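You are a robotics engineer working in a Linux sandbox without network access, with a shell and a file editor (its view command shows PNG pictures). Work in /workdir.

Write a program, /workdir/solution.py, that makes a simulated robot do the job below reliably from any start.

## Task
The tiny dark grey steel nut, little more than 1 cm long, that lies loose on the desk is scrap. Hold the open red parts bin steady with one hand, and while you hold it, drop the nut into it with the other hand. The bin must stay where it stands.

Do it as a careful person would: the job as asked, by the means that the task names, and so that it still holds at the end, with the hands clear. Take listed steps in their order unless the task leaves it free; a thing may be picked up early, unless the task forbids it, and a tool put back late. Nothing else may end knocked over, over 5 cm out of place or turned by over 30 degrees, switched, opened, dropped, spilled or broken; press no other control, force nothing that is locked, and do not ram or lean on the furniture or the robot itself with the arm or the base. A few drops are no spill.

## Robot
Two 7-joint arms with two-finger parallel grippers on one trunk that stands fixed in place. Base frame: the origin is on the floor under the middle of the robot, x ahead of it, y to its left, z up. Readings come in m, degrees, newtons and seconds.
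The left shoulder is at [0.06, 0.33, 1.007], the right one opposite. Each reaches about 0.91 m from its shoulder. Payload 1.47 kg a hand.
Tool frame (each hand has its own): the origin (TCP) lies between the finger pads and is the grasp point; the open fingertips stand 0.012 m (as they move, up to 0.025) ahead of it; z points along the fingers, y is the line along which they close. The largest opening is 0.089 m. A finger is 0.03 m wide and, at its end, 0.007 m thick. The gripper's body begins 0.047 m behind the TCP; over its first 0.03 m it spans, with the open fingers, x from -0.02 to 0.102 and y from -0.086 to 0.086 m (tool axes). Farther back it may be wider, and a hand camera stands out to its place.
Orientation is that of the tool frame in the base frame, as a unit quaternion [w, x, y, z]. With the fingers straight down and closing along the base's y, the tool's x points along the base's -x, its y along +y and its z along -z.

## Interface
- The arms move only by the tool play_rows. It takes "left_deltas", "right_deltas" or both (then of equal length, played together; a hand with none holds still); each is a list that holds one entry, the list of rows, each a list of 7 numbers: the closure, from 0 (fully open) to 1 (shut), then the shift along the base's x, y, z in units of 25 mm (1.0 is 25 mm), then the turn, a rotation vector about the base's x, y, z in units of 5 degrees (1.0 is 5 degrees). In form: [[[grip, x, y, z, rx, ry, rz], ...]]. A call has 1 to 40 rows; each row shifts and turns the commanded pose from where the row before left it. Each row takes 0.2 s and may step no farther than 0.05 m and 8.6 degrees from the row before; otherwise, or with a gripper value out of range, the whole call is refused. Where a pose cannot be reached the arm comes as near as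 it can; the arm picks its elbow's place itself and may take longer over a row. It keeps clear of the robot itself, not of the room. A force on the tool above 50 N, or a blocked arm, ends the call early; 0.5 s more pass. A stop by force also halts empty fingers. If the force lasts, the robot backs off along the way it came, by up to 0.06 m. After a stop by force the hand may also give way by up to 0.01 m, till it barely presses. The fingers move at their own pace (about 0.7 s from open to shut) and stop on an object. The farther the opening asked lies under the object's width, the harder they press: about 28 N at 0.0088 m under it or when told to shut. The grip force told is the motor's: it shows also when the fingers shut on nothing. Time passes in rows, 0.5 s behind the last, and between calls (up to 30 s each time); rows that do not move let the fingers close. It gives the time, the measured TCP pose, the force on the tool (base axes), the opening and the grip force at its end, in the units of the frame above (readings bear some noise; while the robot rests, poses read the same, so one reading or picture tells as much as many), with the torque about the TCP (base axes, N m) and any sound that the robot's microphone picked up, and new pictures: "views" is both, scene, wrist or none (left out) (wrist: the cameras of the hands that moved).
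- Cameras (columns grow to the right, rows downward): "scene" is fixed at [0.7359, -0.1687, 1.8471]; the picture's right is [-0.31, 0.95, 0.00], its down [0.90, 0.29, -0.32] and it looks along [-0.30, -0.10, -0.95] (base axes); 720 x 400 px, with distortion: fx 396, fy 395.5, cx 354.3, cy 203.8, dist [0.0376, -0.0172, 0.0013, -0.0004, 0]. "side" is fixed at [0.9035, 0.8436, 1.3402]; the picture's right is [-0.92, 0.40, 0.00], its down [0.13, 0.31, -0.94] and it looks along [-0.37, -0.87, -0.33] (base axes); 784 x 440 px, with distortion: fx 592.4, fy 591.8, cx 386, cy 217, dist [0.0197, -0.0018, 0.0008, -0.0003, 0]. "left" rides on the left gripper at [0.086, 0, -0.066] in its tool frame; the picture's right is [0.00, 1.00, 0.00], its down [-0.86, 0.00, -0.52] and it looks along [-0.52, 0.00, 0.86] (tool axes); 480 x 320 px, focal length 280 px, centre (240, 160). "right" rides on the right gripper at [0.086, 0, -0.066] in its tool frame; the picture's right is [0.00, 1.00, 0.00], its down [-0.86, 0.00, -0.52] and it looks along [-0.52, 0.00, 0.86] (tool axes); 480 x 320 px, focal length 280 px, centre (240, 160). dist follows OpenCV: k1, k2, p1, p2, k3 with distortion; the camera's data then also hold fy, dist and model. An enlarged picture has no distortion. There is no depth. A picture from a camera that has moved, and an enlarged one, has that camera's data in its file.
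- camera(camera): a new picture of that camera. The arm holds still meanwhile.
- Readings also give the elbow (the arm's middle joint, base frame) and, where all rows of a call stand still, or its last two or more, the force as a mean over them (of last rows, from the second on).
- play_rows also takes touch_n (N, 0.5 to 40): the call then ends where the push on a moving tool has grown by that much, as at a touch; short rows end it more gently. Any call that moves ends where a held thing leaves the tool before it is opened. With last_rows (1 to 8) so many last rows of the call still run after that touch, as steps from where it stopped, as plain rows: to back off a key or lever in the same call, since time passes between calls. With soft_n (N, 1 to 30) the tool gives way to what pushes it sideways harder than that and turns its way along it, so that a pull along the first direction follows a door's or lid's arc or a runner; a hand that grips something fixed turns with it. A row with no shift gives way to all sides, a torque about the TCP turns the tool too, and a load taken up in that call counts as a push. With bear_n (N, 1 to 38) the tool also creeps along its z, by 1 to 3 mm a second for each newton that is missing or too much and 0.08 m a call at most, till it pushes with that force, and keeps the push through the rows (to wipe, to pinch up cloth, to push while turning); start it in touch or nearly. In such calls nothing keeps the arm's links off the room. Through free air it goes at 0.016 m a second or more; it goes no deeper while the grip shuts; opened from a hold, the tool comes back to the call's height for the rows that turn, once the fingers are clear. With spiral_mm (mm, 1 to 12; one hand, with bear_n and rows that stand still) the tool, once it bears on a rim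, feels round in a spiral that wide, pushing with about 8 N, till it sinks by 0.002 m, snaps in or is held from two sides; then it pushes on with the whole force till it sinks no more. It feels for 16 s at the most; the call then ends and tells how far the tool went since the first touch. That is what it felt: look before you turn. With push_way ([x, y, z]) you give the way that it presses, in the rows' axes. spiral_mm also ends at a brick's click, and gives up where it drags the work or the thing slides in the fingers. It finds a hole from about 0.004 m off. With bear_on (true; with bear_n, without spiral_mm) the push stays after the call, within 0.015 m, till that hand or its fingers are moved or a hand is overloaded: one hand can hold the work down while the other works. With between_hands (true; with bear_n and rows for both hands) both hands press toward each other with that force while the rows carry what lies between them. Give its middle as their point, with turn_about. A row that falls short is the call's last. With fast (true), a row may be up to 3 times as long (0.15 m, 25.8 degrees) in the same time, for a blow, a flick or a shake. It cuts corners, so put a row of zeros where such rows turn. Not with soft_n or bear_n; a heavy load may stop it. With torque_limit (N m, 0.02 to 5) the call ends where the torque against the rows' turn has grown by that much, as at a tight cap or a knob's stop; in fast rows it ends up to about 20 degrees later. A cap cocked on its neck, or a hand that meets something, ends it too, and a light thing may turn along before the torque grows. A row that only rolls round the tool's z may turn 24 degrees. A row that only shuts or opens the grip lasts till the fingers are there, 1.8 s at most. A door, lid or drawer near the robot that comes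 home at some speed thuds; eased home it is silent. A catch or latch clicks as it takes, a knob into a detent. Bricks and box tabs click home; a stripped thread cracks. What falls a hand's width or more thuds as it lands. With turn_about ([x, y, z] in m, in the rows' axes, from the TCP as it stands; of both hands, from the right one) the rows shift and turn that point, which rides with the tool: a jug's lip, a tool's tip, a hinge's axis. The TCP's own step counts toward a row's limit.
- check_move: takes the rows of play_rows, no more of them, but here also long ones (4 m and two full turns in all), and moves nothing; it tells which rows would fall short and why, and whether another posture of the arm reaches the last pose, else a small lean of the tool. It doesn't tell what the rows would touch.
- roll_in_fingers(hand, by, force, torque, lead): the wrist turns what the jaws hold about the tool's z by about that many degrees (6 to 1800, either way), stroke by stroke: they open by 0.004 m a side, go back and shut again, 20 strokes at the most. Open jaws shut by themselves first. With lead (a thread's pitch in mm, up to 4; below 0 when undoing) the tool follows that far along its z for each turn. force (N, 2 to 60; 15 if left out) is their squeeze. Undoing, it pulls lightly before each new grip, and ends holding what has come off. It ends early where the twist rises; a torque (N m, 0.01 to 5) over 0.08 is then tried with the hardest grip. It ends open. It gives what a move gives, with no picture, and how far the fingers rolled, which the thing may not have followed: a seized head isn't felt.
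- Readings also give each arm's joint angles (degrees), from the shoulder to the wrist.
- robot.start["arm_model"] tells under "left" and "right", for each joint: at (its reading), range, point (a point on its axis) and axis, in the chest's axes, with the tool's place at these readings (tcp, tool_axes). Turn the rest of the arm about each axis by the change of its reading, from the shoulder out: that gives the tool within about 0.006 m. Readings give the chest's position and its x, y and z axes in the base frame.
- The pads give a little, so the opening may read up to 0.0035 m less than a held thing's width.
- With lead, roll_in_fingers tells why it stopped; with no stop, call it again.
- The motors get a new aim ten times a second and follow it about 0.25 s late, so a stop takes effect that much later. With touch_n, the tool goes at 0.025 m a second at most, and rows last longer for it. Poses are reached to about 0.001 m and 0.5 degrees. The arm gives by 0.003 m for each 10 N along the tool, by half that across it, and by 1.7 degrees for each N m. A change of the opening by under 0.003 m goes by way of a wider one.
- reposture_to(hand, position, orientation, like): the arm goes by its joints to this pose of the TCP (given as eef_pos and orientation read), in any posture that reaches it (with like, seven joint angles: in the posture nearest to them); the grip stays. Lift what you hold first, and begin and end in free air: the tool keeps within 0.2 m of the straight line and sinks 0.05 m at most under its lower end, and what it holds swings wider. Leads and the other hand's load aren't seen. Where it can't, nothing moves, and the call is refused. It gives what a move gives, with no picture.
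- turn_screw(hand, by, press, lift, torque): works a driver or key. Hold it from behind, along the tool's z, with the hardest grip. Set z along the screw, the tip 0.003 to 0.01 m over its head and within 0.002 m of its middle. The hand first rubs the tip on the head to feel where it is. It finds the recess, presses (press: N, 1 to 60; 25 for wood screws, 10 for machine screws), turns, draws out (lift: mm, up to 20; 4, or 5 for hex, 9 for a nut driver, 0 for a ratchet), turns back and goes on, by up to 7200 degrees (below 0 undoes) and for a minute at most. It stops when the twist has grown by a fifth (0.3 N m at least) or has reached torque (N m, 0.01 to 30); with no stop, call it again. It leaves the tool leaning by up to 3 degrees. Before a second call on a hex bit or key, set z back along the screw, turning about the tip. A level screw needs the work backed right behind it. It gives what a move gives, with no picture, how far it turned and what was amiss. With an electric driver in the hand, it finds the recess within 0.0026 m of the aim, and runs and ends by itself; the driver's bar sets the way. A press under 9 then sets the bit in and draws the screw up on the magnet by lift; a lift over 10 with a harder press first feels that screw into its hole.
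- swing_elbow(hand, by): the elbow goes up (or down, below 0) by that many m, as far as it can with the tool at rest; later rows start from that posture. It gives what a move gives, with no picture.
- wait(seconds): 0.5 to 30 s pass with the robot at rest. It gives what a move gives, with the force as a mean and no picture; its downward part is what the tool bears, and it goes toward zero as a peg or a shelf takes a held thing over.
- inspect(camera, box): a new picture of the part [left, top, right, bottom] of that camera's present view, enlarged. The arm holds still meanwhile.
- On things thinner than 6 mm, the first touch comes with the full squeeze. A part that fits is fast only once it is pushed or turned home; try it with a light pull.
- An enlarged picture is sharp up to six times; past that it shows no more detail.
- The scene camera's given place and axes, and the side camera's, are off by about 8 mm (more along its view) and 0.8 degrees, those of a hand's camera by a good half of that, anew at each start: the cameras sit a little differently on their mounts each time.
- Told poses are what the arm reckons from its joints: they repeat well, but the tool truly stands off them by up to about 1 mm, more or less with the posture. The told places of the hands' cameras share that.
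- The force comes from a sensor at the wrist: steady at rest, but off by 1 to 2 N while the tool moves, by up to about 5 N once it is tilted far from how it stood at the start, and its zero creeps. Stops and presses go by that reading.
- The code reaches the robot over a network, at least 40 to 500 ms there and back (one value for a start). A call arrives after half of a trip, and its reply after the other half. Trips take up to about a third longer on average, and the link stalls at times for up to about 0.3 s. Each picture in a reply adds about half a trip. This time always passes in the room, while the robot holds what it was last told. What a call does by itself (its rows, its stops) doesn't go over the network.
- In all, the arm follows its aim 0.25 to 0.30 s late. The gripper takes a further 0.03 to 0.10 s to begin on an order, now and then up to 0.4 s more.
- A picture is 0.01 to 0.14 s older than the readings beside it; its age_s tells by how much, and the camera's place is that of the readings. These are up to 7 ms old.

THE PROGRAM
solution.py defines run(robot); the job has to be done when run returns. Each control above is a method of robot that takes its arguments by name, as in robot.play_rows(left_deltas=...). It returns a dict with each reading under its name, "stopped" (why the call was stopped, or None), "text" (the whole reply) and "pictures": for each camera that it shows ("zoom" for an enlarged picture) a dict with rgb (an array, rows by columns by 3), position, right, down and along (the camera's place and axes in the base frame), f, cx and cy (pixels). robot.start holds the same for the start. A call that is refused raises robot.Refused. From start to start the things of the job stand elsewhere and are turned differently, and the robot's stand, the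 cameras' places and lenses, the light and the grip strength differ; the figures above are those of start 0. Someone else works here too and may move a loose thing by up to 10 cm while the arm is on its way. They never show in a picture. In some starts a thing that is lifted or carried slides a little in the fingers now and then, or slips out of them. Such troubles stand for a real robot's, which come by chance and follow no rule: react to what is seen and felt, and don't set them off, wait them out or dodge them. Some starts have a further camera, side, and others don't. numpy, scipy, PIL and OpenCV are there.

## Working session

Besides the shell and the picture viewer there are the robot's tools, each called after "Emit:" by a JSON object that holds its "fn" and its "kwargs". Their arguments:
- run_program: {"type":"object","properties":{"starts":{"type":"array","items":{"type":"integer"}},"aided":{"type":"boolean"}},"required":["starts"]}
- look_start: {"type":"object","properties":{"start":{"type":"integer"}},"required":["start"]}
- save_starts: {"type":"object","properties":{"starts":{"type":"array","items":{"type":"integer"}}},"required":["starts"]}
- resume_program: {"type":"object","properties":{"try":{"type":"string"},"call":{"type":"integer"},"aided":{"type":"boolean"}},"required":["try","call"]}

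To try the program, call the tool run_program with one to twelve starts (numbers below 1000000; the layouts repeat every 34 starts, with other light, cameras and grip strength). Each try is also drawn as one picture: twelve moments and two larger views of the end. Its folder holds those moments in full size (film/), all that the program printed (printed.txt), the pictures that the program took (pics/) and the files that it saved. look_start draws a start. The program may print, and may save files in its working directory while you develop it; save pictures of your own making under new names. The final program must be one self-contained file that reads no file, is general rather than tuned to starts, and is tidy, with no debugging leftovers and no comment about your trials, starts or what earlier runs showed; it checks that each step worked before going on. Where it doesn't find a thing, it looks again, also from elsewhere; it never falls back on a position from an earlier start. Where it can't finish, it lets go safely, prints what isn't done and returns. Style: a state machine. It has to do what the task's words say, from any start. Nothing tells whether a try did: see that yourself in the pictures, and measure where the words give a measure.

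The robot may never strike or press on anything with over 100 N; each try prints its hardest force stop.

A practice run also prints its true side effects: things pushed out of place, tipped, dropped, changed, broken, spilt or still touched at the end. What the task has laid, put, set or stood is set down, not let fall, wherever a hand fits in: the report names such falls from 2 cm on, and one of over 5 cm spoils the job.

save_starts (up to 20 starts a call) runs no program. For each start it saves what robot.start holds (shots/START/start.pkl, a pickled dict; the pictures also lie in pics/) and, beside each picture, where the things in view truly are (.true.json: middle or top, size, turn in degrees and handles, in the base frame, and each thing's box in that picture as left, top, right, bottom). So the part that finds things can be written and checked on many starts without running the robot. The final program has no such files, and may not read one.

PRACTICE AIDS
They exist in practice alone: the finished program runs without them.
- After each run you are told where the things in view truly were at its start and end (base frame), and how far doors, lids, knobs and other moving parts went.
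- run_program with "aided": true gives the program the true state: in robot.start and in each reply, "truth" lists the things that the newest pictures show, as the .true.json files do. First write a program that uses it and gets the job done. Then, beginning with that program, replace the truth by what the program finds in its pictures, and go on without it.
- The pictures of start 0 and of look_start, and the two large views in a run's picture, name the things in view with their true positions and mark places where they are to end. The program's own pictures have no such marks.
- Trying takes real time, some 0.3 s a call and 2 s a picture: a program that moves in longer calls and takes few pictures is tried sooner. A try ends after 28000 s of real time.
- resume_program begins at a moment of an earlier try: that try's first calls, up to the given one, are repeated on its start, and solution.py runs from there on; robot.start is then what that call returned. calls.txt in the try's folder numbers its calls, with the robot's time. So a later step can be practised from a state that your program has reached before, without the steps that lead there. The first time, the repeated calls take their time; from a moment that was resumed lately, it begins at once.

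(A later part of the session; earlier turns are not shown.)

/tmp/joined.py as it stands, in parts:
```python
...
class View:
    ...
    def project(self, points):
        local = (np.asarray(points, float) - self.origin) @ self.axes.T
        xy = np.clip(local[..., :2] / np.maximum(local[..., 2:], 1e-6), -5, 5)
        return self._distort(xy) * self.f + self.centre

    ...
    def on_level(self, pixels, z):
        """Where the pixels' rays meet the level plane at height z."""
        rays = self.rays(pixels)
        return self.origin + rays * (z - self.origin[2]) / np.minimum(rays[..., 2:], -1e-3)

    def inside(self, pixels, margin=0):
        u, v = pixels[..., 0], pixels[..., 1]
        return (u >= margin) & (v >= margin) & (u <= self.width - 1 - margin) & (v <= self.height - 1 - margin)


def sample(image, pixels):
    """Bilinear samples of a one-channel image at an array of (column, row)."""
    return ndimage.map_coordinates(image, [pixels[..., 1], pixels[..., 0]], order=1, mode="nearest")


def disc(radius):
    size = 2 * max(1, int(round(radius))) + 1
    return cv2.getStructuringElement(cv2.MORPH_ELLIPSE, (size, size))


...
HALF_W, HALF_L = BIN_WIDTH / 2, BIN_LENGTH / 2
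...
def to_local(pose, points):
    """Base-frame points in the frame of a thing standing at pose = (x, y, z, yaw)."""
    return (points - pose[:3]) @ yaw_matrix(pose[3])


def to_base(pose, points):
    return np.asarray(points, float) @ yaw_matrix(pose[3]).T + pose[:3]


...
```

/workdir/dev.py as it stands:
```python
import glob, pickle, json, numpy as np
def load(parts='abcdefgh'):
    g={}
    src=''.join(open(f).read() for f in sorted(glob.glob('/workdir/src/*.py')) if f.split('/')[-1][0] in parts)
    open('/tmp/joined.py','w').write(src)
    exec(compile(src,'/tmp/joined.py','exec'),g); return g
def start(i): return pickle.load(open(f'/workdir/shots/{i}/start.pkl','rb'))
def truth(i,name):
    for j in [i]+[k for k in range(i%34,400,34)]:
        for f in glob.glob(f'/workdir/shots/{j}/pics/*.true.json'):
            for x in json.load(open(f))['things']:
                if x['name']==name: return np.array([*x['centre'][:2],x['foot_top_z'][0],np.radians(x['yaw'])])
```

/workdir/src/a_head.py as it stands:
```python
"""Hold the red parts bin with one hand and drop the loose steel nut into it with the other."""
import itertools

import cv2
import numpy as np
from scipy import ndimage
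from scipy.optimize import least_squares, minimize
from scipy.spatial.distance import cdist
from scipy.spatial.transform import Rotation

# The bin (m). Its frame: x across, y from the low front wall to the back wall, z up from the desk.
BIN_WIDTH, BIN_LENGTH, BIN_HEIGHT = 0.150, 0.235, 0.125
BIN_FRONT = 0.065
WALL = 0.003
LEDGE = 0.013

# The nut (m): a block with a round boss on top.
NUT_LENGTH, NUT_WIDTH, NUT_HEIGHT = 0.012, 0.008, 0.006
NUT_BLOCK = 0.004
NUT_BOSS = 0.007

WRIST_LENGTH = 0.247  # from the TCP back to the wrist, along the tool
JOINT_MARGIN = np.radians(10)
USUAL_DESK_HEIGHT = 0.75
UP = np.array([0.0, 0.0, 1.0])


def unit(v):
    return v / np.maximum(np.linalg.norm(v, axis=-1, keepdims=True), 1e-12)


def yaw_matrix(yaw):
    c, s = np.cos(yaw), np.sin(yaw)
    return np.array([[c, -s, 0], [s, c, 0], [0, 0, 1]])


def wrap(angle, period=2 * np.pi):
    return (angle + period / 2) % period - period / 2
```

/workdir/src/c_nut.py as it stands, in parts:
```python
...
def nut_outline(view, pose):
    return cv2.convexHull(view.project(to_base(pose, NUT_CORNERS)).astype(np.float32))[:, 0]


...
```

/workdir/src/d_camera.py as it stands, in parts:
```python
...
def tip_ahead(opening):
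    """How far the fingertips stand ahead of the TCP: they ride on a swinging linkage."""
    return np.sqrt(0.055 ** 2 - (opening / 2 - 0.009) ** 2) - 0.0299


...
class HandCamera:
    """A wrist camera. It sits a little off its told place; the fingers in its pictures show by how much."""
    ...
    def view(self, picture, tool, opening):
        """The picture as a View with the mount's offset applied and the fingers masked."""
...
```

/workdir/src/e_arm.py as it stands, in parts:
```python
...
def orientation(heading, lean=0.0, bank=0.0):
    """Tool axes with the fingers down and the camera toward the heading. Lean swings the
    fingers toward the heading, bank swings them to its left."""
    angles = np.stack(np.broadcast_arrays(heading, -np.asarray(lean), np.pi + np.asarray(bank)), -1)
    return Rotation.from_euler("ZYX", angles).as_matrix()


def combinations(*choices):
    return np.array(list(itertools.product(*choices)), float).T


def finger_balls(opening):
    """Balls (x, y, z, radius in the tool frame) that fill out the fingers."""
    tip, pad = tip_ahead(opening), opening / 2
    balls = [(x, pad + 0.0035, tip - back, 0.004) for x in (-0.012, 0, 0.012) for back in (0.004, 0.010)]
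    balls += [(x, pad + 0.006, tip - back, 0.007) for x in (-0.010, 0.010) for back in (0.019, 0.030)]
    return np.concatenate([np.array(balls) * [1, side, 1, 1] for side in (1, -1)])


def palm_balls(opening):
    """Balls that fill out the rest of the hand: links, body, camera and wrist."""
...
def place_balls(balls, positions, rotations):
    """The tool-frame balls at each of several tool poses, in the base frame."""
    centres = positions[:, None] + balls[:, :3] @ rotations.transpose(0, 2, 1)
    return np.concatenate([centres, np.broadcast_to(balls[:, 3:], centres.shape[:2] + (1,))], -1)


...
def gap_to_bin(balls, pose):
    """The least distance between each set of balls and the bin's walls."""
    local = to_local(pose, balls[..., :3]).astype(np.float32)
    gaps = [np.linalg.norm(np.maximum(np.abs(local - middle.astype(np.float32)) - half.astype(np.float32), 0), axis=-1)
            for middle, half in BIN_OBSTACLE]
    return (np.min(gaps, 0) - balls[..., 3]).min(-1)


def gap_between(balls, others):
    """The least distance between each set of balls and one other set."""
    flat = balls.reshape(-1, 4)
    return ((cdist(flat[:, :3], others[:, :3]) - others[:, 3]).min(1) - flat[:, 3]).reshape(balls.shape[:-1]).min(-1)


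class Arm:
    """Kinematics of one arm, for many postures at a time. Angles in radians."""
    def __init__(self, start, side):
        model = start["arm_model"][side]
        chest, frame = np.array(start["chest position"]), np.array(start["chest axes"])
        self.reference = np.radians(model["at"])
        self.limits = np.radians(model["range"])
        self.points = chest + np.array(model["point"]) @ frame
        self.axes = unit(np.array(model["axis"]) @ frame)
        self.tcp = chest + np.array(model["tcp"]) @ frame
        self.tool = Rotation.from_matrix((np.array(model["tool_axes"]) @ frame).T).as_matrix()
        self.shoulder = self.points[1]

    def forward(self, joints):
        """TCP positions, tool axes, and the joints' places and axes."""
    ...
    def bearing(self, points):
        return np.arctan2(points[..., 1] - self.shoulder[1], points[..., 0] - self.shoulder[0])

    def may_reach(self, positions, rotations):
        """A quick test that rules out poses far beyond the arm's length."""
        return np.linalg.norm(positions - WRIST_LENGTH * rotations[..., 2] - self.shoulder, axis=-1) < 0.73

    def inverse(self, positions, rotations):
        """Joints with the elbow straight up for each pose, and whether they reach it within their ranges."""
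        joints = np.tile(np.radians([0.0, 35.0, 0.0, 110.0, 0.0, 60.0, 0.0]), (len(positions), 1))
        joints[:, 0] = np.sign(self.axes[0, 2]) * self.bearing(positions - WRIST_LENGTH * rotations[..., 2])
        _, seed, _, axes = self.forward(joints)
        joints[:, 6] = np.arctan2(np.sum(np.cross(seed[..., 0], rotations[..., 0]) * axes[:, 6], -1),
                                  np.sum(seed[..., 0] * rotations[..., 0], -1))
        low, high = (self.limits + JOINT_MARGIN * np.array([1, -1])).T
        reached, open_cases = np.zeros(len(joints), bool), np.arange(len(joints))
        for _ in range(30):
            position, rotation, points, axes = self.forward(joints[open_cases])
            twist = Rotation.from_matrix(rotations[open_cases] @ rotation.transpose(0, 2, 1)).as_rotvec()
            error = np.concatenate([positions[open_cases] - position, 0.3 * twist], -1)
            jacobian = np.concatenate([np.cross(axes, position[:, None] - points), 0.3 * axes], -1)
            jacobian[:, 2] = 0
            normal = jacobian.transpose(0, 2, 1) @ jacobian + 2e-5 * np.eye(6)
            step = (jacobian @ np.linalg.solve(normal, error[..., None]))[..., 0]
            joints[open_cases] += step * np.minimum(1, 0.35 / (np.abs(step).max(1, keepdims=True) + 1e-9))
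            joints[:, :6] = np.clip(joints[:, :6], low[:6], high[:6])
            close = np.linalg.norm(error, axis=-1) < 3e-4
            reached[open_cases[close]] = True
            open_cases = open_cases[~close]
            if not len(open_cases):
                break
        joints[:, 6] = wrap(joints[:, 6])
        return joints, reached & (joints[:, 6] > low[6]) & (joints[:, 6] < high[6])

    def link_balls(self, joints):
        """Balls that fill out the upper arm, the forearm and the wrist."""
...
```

```bash
cd /workdir
python3 - <<'E'
s=open('src/e_arm.py').read()
s=s.replace('''        return joints, reached & (joints[:, 6] > low[6]) & (joints[:, 6] < high[6])
''','''        return joints, reached & (joints[:, 6] > low[6]) & (joints[:, 6] < high[6]) & (self.slack(joints) > 0.001)

    def slack(self, joints):
        """How much farther the wrist could go from the shoulder."""
        points = self.forward(joints)[2]
        return self.length - np.linalg.norm(points[:, 5] - points[:, 1], axis=-1)

    def strain(self, joints):
        """A cost for postures that are nearly stretched or have a much turned wrist."""
        return 1.5 * shortfall(self.slack(joints), 0.03) + shortfall(np.pi - np.abs(joints[:, 6]), 0.9) + 0.3 * joints[:, 4] ** 2
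''')
s=s.replace('''        self.shoulder = self.points[1]
''','''        self.shoulder = self.points[1]
        self.length = np.linalg.norm(np.diff(self.points[[1, 3, 5]], axis=0), axis=-1).sum()
''')
s=s.replace('''def finger_balls(''','''def shortfall(value, wanted):
    """0 where the value is as large as wanted, growing to 1 as it falls to zero."""
    return np.maximum(1 - value / wanted, 0) ** 2


def finger_balls(''')
s=s.replace("- self.shoulder, axis=-1) < 0.73","- self.shoulder, axis=-1) < self.length + 0.08")
open('src/e_arm.py','w').write(s)
s=open('src/c_nut.py').read()
s+='''

def fit_nut(view, point):
    """The nut's pose (x, y, z, yaw) near a point, from its outline, and the contrast along that outline."""
    scale = view.f[0] / np.linalg.norm(point - view.origin)
    reach = max(1.0, 0.0003 * scale)
    image = np.log(cv2.GaussianBlur(view.rgb.mean(-1), (0, 0), 0.6 * reach) + 10)
    covered = view.hidden.astype(np.float32)

    def contrast(pose, shifts):
        corners = nut_outline(view, pose)
        sides = np.roll(corners, -1, 0) - corners
        ends = np.cumsum(np.linalg.norm(sides, axis=-1))
        along = (np.arange(60) + 0.5) / 60 * ends[-1]
        index = np.searchsorted(ends, along)
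        direction = unit(sides[index])
        at = corners[index] + sides[index] - direction * (ends[index] - along)[:, None] + shifts[:, None]
        outward = direction[:, ::-1] * [reach, -reach]
        step = np.tanh(5 * (sample(image, at + outward) - sample(image, at - outward)))
        return (step * (1 - sample(covered, at))).mean(-1)

    offsets = np.arange(-0.0035, 0.0036, 0.0005) * scale
    shifts = combinations(offsets, offsets).T
    trials = []
    for yaw in np.radians(np.arange(0, 180, 7.5)):
        scores = contrast(np.append(point, yaw), shifts)
        moved = view.on_level(view.project(point) + shifts[np.argmax(scores)], point[2])
        trials.append((scores.max(), np.append(moved, yaw)))
    coarse = max(trials, key=lambda trial: trial[0])[1]
    steps = np.array([[0.0005, 0, 0, 0], [0, 0.0005, 0, 0], [0, 0, 0, 0.08]])
    result = minimize(lambda p: -contrast(coarse + p @ steps, np.zeros((1, 2)))[0], np.zeros(3), method="Nelder-Mead",
                      options={"initial_simplex": np.vstack([np.zeros(3), np.eye(3)]), "xatol": 0.05, "fatol": 1e-3})
    return coarse + result.x @ steps, -result.fun


def nut_in_bin(view, pose):
    """Where a nut-sized patch that isn't red lies on the bin's floor, or None."""
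    v, u = np.mgrid[:view.height, :view.width]
    pixels = np.stack([u, v], -1)
    floor = to_local(pose, view.on_level(pixels, pose[2] + WALL + NUT_HEIGHT / 2))
    region = (np.abs(floor[..., 0]) < HALF_W - WALL) & (np.abs(floor[..., 1]) < HALF_L - WALL) & ~view.hidden
    rgb = cv2.GaussianBlur(view.rgb, (0, 0), 0.8)
    redness = (rgb[..., 0] - rgb[..., 1]) / (rgb[..., 0] + 10)
    span = view.f[0] * NUT_LENGTH / np.linalg.norm(pose[:3] - view.origin)
    backdrop = cv2.morphologyEx(redness, cv2.MORPH_CLOSE, np.ones((int(2.5 * span) | 1,) * 2))
    pale = region & (backdrop > 0.25) & (redness < 0.65 * backdrop)
    count, labels, stats, middles = cv2.connectedComponentsWithStats(pale.astype(np.uint8))
    for i in np.argsort(-stats[1:, 4]) + 1:
        around = (cv2.dilate((labels == i).astype(np.uint8), disc(0.5 * span)) > 0) & (labels != i) & ~view.hidden
        if (0.12 * span ** 2 < stats[i, 4] < 1.6 * span ** 2 and stats[i, 2:4].max() < 2 * span
                and np.mean(redness[around] > 0.2) > 0.85):
            return view.on_level(middles[i], pose[2] + WALL + NUT_HEIGHT / 2)
    return None


class Clutter:
    """A map of where, around the nut, the desk is not bare."""
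    CELL, RADIUS, HEIGHT = 0.002, 0.2, 0.035

    def __init__(self, view, surface, centre):
        self.corner = centre - [self.RADIUS, self.RADIUS, 0]
        steps = np.arange(0, 2 * self.RADIUS, self.CELL)
        x, y = np.meshgrid(steps, steps)
        cells = self.corner + np.stack([x, y, np.zeros_like(x)], -1)
        pixels = view.project(cells)
        unseen = ~view.inside(pixels, 3) | (sample(ndimage.binary_dilation(view.hidden, iterations=4) * 1.0, pixels) > 0)
        bare = (sample(surface * 1.0, pixels) > 0.5) | (np.linalg.norm(cells - centre, axis=-1) < 0.011)
        taken = ndimage.binary_opening(~bare & ~unseen)
        taken[0, 0] = True
        self.distance = ndimage.distance_transform_edt(~taken) * self.CELL

    def distance_at(self, points):
        return sample(self.distance, (points[..., :2] - self.corner[:2]) / self.CELL)

    def gap(self, balls):
        """The least distance between each set of balls and whatever lies there."""
        above = np.maximum(balls[..., 2] - self.corner[2] - self.HEIGHT, 0)
        return (np.hypot(self.distance_at(balls), above) - balls[..., 3]).min(-1)
'''
open('src/c_nut.py','w').write(s)
E
cat > src/f_plan.py <<'E'


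# ---------------------------------------------------------------- choosing poses

class Options:
    """Candidate tool poses with a cost each, narrowed down step by step."""

    def __init__(self, **columns):
        self.__dict__.update(columns)

    def __len__(self):
        return len(self.cost)

    def __getitem__(self, which):
        return Options(**{name: column[which] for name, column in self.__dict__.items()})

    def best_first(self, count=None):
        return self[np.argsort(self.cost)[:count]]

    def backed(self, distance):
        """The TCP positions that far back along the fingers."""
        return self.position - distance * self.rotation[..., 2]

    def within_reach(self, arm, back=0.0):
        """Those that the arm reaches, also from that far back along the fingers."""
        kept = self[arm.may_reach(self.position, self.rotation)]
        if len(kept):
            kept.joints, there = arm.inverse(kept.position, kept.rotation)
            kept.entry, before = arm.inverse(kept.backed(back), kept.rotation) if back else (kept.joints, there)
            kept.cost = kept.cost + arm.strain(kept.joints)
            kept = kept[there & before & (np.abs(kept.entry - kept.joints).max(1) < 1.5)]
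        return kept

    def clear_of(self, gaps, least, wanted, weight=1.0):
        """Those with the least gap needed, at a cost where it is smaller than wanted."""
        self.cost = self.cost + weight * shortfall(gaps - least, wanted - least)
        return self[gaps > least]

    def clear_of_bin(self, pose, balls, backs, least, wanted, weight=1.0):
        kept = self
        kept.bin_gap = np.full(len(kept), np.inf)
        for back in backs:
            kept.bin_gap = np.minimum(kept.bin_gap, gap_to_bin(place_balls(balls, kept.backed(back), kept.rotation), pose))
            kept = kept[kept.bin_gap > least]
        return kept.clear_of(kept.bin_gap, least, wanted, weight)

    def clear_of_arm(self, arm, opening, others):
        if not len(self) or others is None:
            return self
        gaps = [gap_between(arm.balls(joints, opening), others) for joints in (self.joints, self.entry)]
        return self.clear_of(np.min(gaps, 0), ARM_GAP, 0.07, 3.0)


def look_options(arm, target, distance, others=None):
    """Poses from which the hand camera has the target in the middle of its picture."""
    swing, lean = combinations(np.radians(np.arange(-90, 91, 15)), np.radians([0, 15, 30, 45, 55, 65]))
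    rotation = orientation(arm.bearing(target) + swing, lean)
    position = target - rotation @ (CAMERA_PLACE + distance * CAMERA_AXIS)
    options = Options(position=position, rotation=rotation, cost=0.4 * swing ** 2 + 2 * (lean - np.radians(28)) ** 2)
    return options.within_reach(arm).clear_of_arm(arm, FULL_OPENING, others).best_first()


def hold_pose(pose, wall, along, facing, lean):
    """The tool pinching a long wall of the bin from above."""
    rotation = orientation(pose[3] + facing * np.pi / 2, lean)
    place = np.stack(np.broadcast_arrays(wall * (HALF_W - WALL / 2), along, BIN_HEIGHT - HOLD_DEPTH), -1)
    return to_base(pose, place) - tip_ahead(WALL) * rotation[..., 2], rotation


def hold_options(arm, pose):
    grips = combinations((-1, 1), BETWEEN_RIBS, (-1, 1), np.radians([-25, -15, 0, 15, 25, 35]))
    position, rotation = hold_pose(pose, *grips)
    options = Options(position=position, rotation=rotation, grip=grips.T, cost=1.5 * grips[3] ** 2)
    options = options.clear_of_bin(pose, palm_balls(HOLD_OPENING), (0.0,), 0.004, 0.008)
    return options.within_reach(arm, HOLD_APPROACH)


def drop_options(arm, pose):
    """Poses with the fingertips low over the bin's floor and the hand clear of its walls."""
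    across, along, height, quarter, lean, bank = combinations(
        (-0.03, -0.015, 0, 0.015, 0.03), np.linspace(-0.075, 0.075, 7), (0.012, 0.026, 0.040, 0.075, 0.12),
        np.arange(4), np.radians([-15, 0, 15, 30]), np.radians([-20, -10, 0, 10, 20]))
    rotation = orientation(pose[3] + quarter * np.pi / 2, lean, bank)
    tips = to_base(pose, np.stack([across, along, WALL + height], -1))
    cost = 30 * height + 4 * (height > 0.045) + 1.5 * (lean ** 2 + bank ** 2) + 5 * np.abs(across) + 2 * np.abs(along)
    options = Options(position=tips - tip_ahead(NUT_OPENING) * rotation[..., 2], rotation=rotation, cost=cost, height=height)
    options = options[arm.may_reach(options.position, options.rotation)]
    balls = np.concatenate([finger_balls(NUT_OPENING)[::3], palm_balls(NUT_OPENING)])
    options = options.clear_of_bin(pose, balls, np.arange(0, DROP_APPROACH, 0.025), 0.009, 0.022, 1.5)
    return options.within_reach(arm, DROP_APPROACH).best_first()


def pick_pose(nut, heading, lean):
    """The tool with its fingertips on the desk and the lowest part of its pads at the nut."""
    rotation = orientation(heading, lean)
    slope = np.maximum(np.tan(np.abs(lean)), 1e-6)
    side = np.where(lean < 0, -1.0, 1.0)
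    inset = side * (np.minimum(NUT_BLOCK / slope, 2 * FINGER_HALF_WIDTH) - NUT_BLOCK * slope) / 2
    corner = np.stack(np.broadcast_arrays(-side * FINGER_HALF_WIDTH, 0.0, tip_ahead(NUT_OPENING)), -1)
    forward = np.stack(np.broadcast_arrays(np.cos(heading), np.sin(heading), 0.0), -1)
    return nut[:3] - inset[..., None] * forward - (rotation @ corner[..., None])[..., 0], rotation


def pick_options(arm, nut, pose, clutter=None, others=None):
    """Grips of the nut: square to it and upright where reach and room allow."""
    skew, lean = combinations(np.radians(np.arange(0, 360, 5)), np.radians([-20, 0, 8, 15, 22, 29, 35, 40, 44, 48, 52, 56]))
    position, rotation = pick_pose(nut, nut[3] + skew, lean)
    cost = (2.5 * np.sin(2 * skew) ** 2 + 0.4 * np.sin(skew) ** 2 + 2.5 * lean ** 2 + 0.5 * (lean != 0)
            + 0.15 * np.abs(wrap(nut[3] + skew - arm.bearing(nut))))
    options = Options(position=position, rotation=rotation, cost=cost, heading=nut[3] + skew, lean=lean)
    balls = np.concatenate([finger_balls(NUT_OPENING), palm_balls(NUT_OPENING)])
    options = options.clear_of_bin(pose, balls, np.arange(0, PICK_APPROACH, 0.025), 0.007, 0.025, 2.0)
    if clutter is not None and len(options):
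        gaps = [clutter.gap(place_balls(balls, options.backed(back), options.rotation)) for back in (0.0, 0.02)]
        camera = options.position + options.rotation @ CAMERA_PLACE
        options.cost += 4 * shortfall(np.min(gaps, 0) + 0.004, 0.016) + 0.5 * shortfall(clutter.distance_at(camera), 0.02)
    options = options.within_reach(arm, PICK_APPROACH)
    if len(options):
        options = options.clear_of(gap_to_bin(arm.link_balls(options.joints), pose), 0.005, 0.03)
    return options.clear_of_arm(arm, NUT_OPENING, others).best_first()


def rank_holds(holder, dropper, pose, nut):
    """The holder's options, each with the cost of the best drop and pick that it leaves room for."""
    holds, drops = hold_options(holder, pose), drop_options(dropper, pose)
    if not len(holds) or not len(drops):
        return holds[:0]
    drops = drops[np.unique(np.geomspace(1, len(drops), 500).astype(int) - 1)]
    drop_balls = dropper.balls(drops.joints, NUT_OPENING)[:, len(finger_balls(0)):]
    picks = pick_options(dropper, nut, pose)[:40] if nut is not None else []
    for i, balls in enumerate(holder.balls(holds.joints, HOLD_OPENING)[:, len(finger_balls(0)):]):
        gaps = gap_between(drop_balls, balls) - ARM_GAP
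        holds.cost[i] += np.min(np.where(gaps > 0.005, drops.cost + 3 * shortfall(gaps, 0.05), np.inf))
        if len(picks):
            room = np.median(gap_between(dropper.balls(picks.entry, FULL_OPENING), balls))
            holds.cost[i] += picks.cost[0] + 3 * shortfall(max(room, 0), 0.15)
        elif nut is not None:
            holds.cost[i] += OUT_OF_REACH + 100 * np.linalg.norm(nut[:3] - dropper.shoulder)
    return holds[np.isfinite(holds.cost)].best_first()
E
python3 - <<'E'
s=open('src/a_head.py').read()
s=s.replace('''LEDGE = 0.013
''','''LEDGE = 0.013
BETWEEN_RIBS = (-0.06, 0.0, 0.06)
''')
s=s.replace('''WRIST_LENGTH =''','''# The hand (m, tool frame).
CAMERA_PLACE = np.array([0.086, 0.0, -0.066])
CAMERA_AXIS = np.array([-0.517, 0.0, 0.856])
FINGER_HALF_WIDTH = 0.015
FULL_OPENING = 0.089
WRIST_LENGTH =''')
s=s.replace('''USUAL_DESK_HEIGHT =''','''
# How the job is done (m).
HOLD_OPENING, HOLD_DEPTH, HOLD_APPROACH = 0.040, 0.022, 0.07
NUT_OPENING, PICK_APPROACH, DROP_APPROACH = 0.022, 0.15, 0.16
ARM_GAP = 0.025
OUT_OF_REACH = 50.0  # cost of a plan in which the nut seems too far for the hand that is to fetch it
USUAL_DESK_HEIGHT =''')
open('src/a_head.py','w').write(s)
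E
cat > /tmp/t.py <<'E'
import sys,time,pickle; sys.path.insert(0,'/workdir')
import dev; globals().update(dev.load('abcdef'))
X={10:(.81,-.3),16:(.82,-.49),17:(.87,-.5),21:(.81,-.33)}
for i in range(34):
    s=dev.start(i); A={h:Arm(s,h) for h in('left','right')}
    B=dev.truth(i,'reject bin'); N=dev.truth(i,'slot nut')
    if N is None: N=np.array([*X[i],.75,0.6])
    t=time.time(); res={h:rank_holds(A[h],A[o],B,N) for h,o in(('left','right'),('right','left'))}
    h=min(res,key=lambda k:res[k].cost[0] if len(res[k]) else 1e9); o='left' if h=='right' else 'right'
    H=res[h][0]; others=A[h].balls(H.joints[None],0.003)[0]
    D=drop_options(A[o],B).clear_of_arm(A[o],NUT_OPENING,others).best_first(); P=pick_options(A[o],N,B,None,others)
    d=D[0]
    print(i,h[0],[round(float(r.cost[0]),1) if len(r) else None for r in res.values()],'hold',H.grip[:3],np.degrees(H.grip[3]).round(),'drop',d.height,'gap',d.bin_gap.round(3),'arm',gap_between(A[o].balls(d.joints[None],0.022),others).round(3)[0],'tilt',np.degrees(np.arccos(-d.rotation[2,2])).round(),'pick',len(P),len(P) and (int(np.degrees(P.lean[0])),int(np.degrees(wrap(P.heading[0]-N[3],np.pi)))),len(look_options(A[o],N[:3],0.3,others)),round(time.time()-t,1))
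E
python3 /tmp/t.py
```

```text
0 l [2.7, 156.2] hold [ 1.   -0.06 -1.  ] -25.0 drop 0.04 gap 0.018 arm 0.053 tilt 10.0 pick 596 (0, 0) 77 2.3
1 l [2.5, 150.0] hold [-1.   -0.06  1.  ] 25.0 drop 0.026 gap 0.014 arm 0.064 tilt 15.0 pick 574 (0, 0) 77 1.8
2 l [2.3, 6.2] hold [1.   0.06 1.  ] -25.0 drop 0.026 gap 0.014 arm 0.068 tilt 15.0 pick 605 (0, 0) 76 2.5
3 l [3.2, 164.5] hold [-1.   -0.06  1.  ] 25.0 drop 0.026 gap 0.014 arm 0.064 tilt 15.0 pick 314 (8, -90) 40 2.2
4 l [2.9, 8.4] hold [-1.   -0.06  1.  ] 25.0 drop 0.026 gap 0.014 arm 0.064 tilt 15.0 pick 497 (0, 0) 75 2.5
5 l [2.4, 147.8] hold [-1.    0.06  1.  ] -25.0 drop 0.026 gap 0.014 arm 0.068 tilt 15.0 pick 464 (0, 0) 60 2.7
6 l [7.8, None] hold [ 1.    0.06 -1.  ] 25.0 drop 0.026 gap 0.014 arm 0.05 tilt 15.0 pick 51 (44, -4) 21 1.5
7 l [3.4, 154.2] hold [ 1.   -0.06 -1.  ] 0.0 drop 0.026 gap 0.014 arm 0.043 tilt 15.0 pick 523 (0, 0) 68 2.5
8 l [3.2, 162.7] hold [-1.    0.06  1.  ] -15.0 drop 0.026 gap 0.014 arm 0.058 tilt 15.0 pick 322 (14, 0) 48 2.7
9 l [2.5, 7.9] hold [1.   0.06 1.  ] -25.0 drop 0.026 gap 0.014 arm 0.068 tilt 15.0 pick 674 (0, 0) 71 3.3
10 l [3.1, 153.8] hold [-1.   -0.06  1.  ] 25.0 drop 0.026 gap 0.014 arm 0.064 tilt 15.0 pick 286 (14, 0) 35 1.6
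11 l [3.3, 8.2] hold [ 1.   -0.06 -1.  ] -25.0 drop 0.026 gap 0.014 arm 0.068 tilt 15.0 pick 303 (-20, 0) 67 2.8
12 l [2.3, 148.0] hold [ 1.   -0.06 -1.  ] -25.0 drop 0.026 gap 0.014 arm 0.068 tilt 15.0 pick 479 (0, 0) 72 2.8
13 l [2.5, 9.5] hold [-1.   -0.06 -1.  ] -25.0 drop 0.04 gap 0.018 arm 0.062 tilt 18.0 pick 553 (0, 0) 62 2.7
14 l [3.0, 8.7] hold [ 1.   -0.06 -1.  ] -25.0 drop 0.04 gap 0.018 arm 0.048 tilt 10.0 pick 498 (0, 0) 71 3.2
15 l [2.9, 154.1] hold [-1.   -0.06 -1.  ] -25.0 drop 0.026 gap 0.014 arm 0.064 tilt 15.0 pick 303 (14, 0) 38 2.1
16 l [3.5, 166.8] hold [ 1.   -0.06 -1.  ] -25.0 drop 0.026 gap 0.014 arm 0.068 tilt 15.0 pick 222 (29, -4) 33 1.5
17 l [5.2, 171.4] hold [-1.   -0.06 -1.  ] -25.0 drop 0.04 gap 0.018 arm 0.062 tilt 18.0 pick 113 (40, -14) 27 1.6
18 l [2.4, 7.9] hold [1.   0.06 1.  ] -25.0 drop 0.026 gap 0.014 arm 0.068 tilt 15.0 pick 598 (0, 0) 76 2.7
19 l [3.7, 151.5] hold [ 1.    0.06 -1.  ] 35.0 drop 0.04 gap 0.018 arm 0.045 tilt 18.0 pick 433 (0, 0) 62 1.9
20 l [3.0, 158.6] hold [ 1.   -0.06 -1.  ] -25.0 drop 0.026 gap 0.014 arm 0.068 tilt 15.0 pick 213 (14, 0) 32 1.7
21 l [3.3, 155.3] hold [-1.   -0.06 -1.  ] -25.0 drop 0.026 gap 0.014 arm 0.068 tilt 15.0 pick 280 (14, 0) 34 2.9
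22 l [3.5, 150.1] hold [ 1.   -0.06 -1.  ] -25.0 drop 0.026 gap 0.014 arm 0.068 tilt 15.0 pick 170 (-20, -9) 68 2.3
23 l [2.3, 6.2] hold [-1.   -0.06  1.  ] 25.0 drop 0.026 gap 0.014 arm 0.064 tilt 15.0 pick 550 (0, 0) 74 2.5
24 l [2.3, 146.6] hold [-1.   -0.06 -1.  ] -25.0 drop 0.026 gap 0.014 arm 0.068 tilt 15.0 pick 553 (0, 0) 74 2.8
25 l [2.4, 8.5] hold [ 1.   -0.06 -1.  ] -25.0 drop 0.026 gap 0.014 arm 0.068 tilt 15.0 pick 358 (0, 0) 71 2.9
26 l [3.0, 145.0] hold [-1.    0.06  1.  ] -25.0 drop 0.04 gap 0.018 arm 0.052 tilt 10.0 pick 211 (0, 4) 66 2.6
27 l [2.2, 6.7] hold [1.   0.06 1.  ] -25.0 drop 0.026 gap 0.014 arm 0.068 tilt 15.0 pick 658 (0, 0) 74 2.5
28 l [2.2, 7.0] hold [ 1.    0.06 -1.  ] 25.0 drop 0.026 gap 0.014 arm 0.064 tilt 15.0 pick 515 (0, 0) 68 2.4
29 l [2.9, 153.1] hold [1.   0.06 1.  ] -25.0 drop 0.026 gap 0.014 arm 0.068 tilt 15.0 pick 321 (8, 0) 46 1.7
30 l [4.9, 143.5] hold [-1.    0.06  1.  ] -25.0 drop 0.04 gap 0.018 arm 0.062 tilt 18.0 pick 125 (-20, -4) 65 2.3
31 l [2.5, 6.4] hold [1.   0.06 1.  ] -15.0 drop 0.026 gap 0.013 arm 0.057 tilt 18.0 pick 579 (0, 0) 77 1.6
32 r [148.2, 4.1] hold [-1.   -0.06 -1.  ] -25.0 drop 0.026 gap 0.014 arm 0.068 tilt 15.0 pick 115 (35, -90) 27 2.0
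33 l [2.3, 150.2] hold [1.   0.06 1.  ] -25.0 drop 0.026 gap 0.014 arm 0.068 tilt 15.0 pick 632 (0, 0) 77 2.8
```

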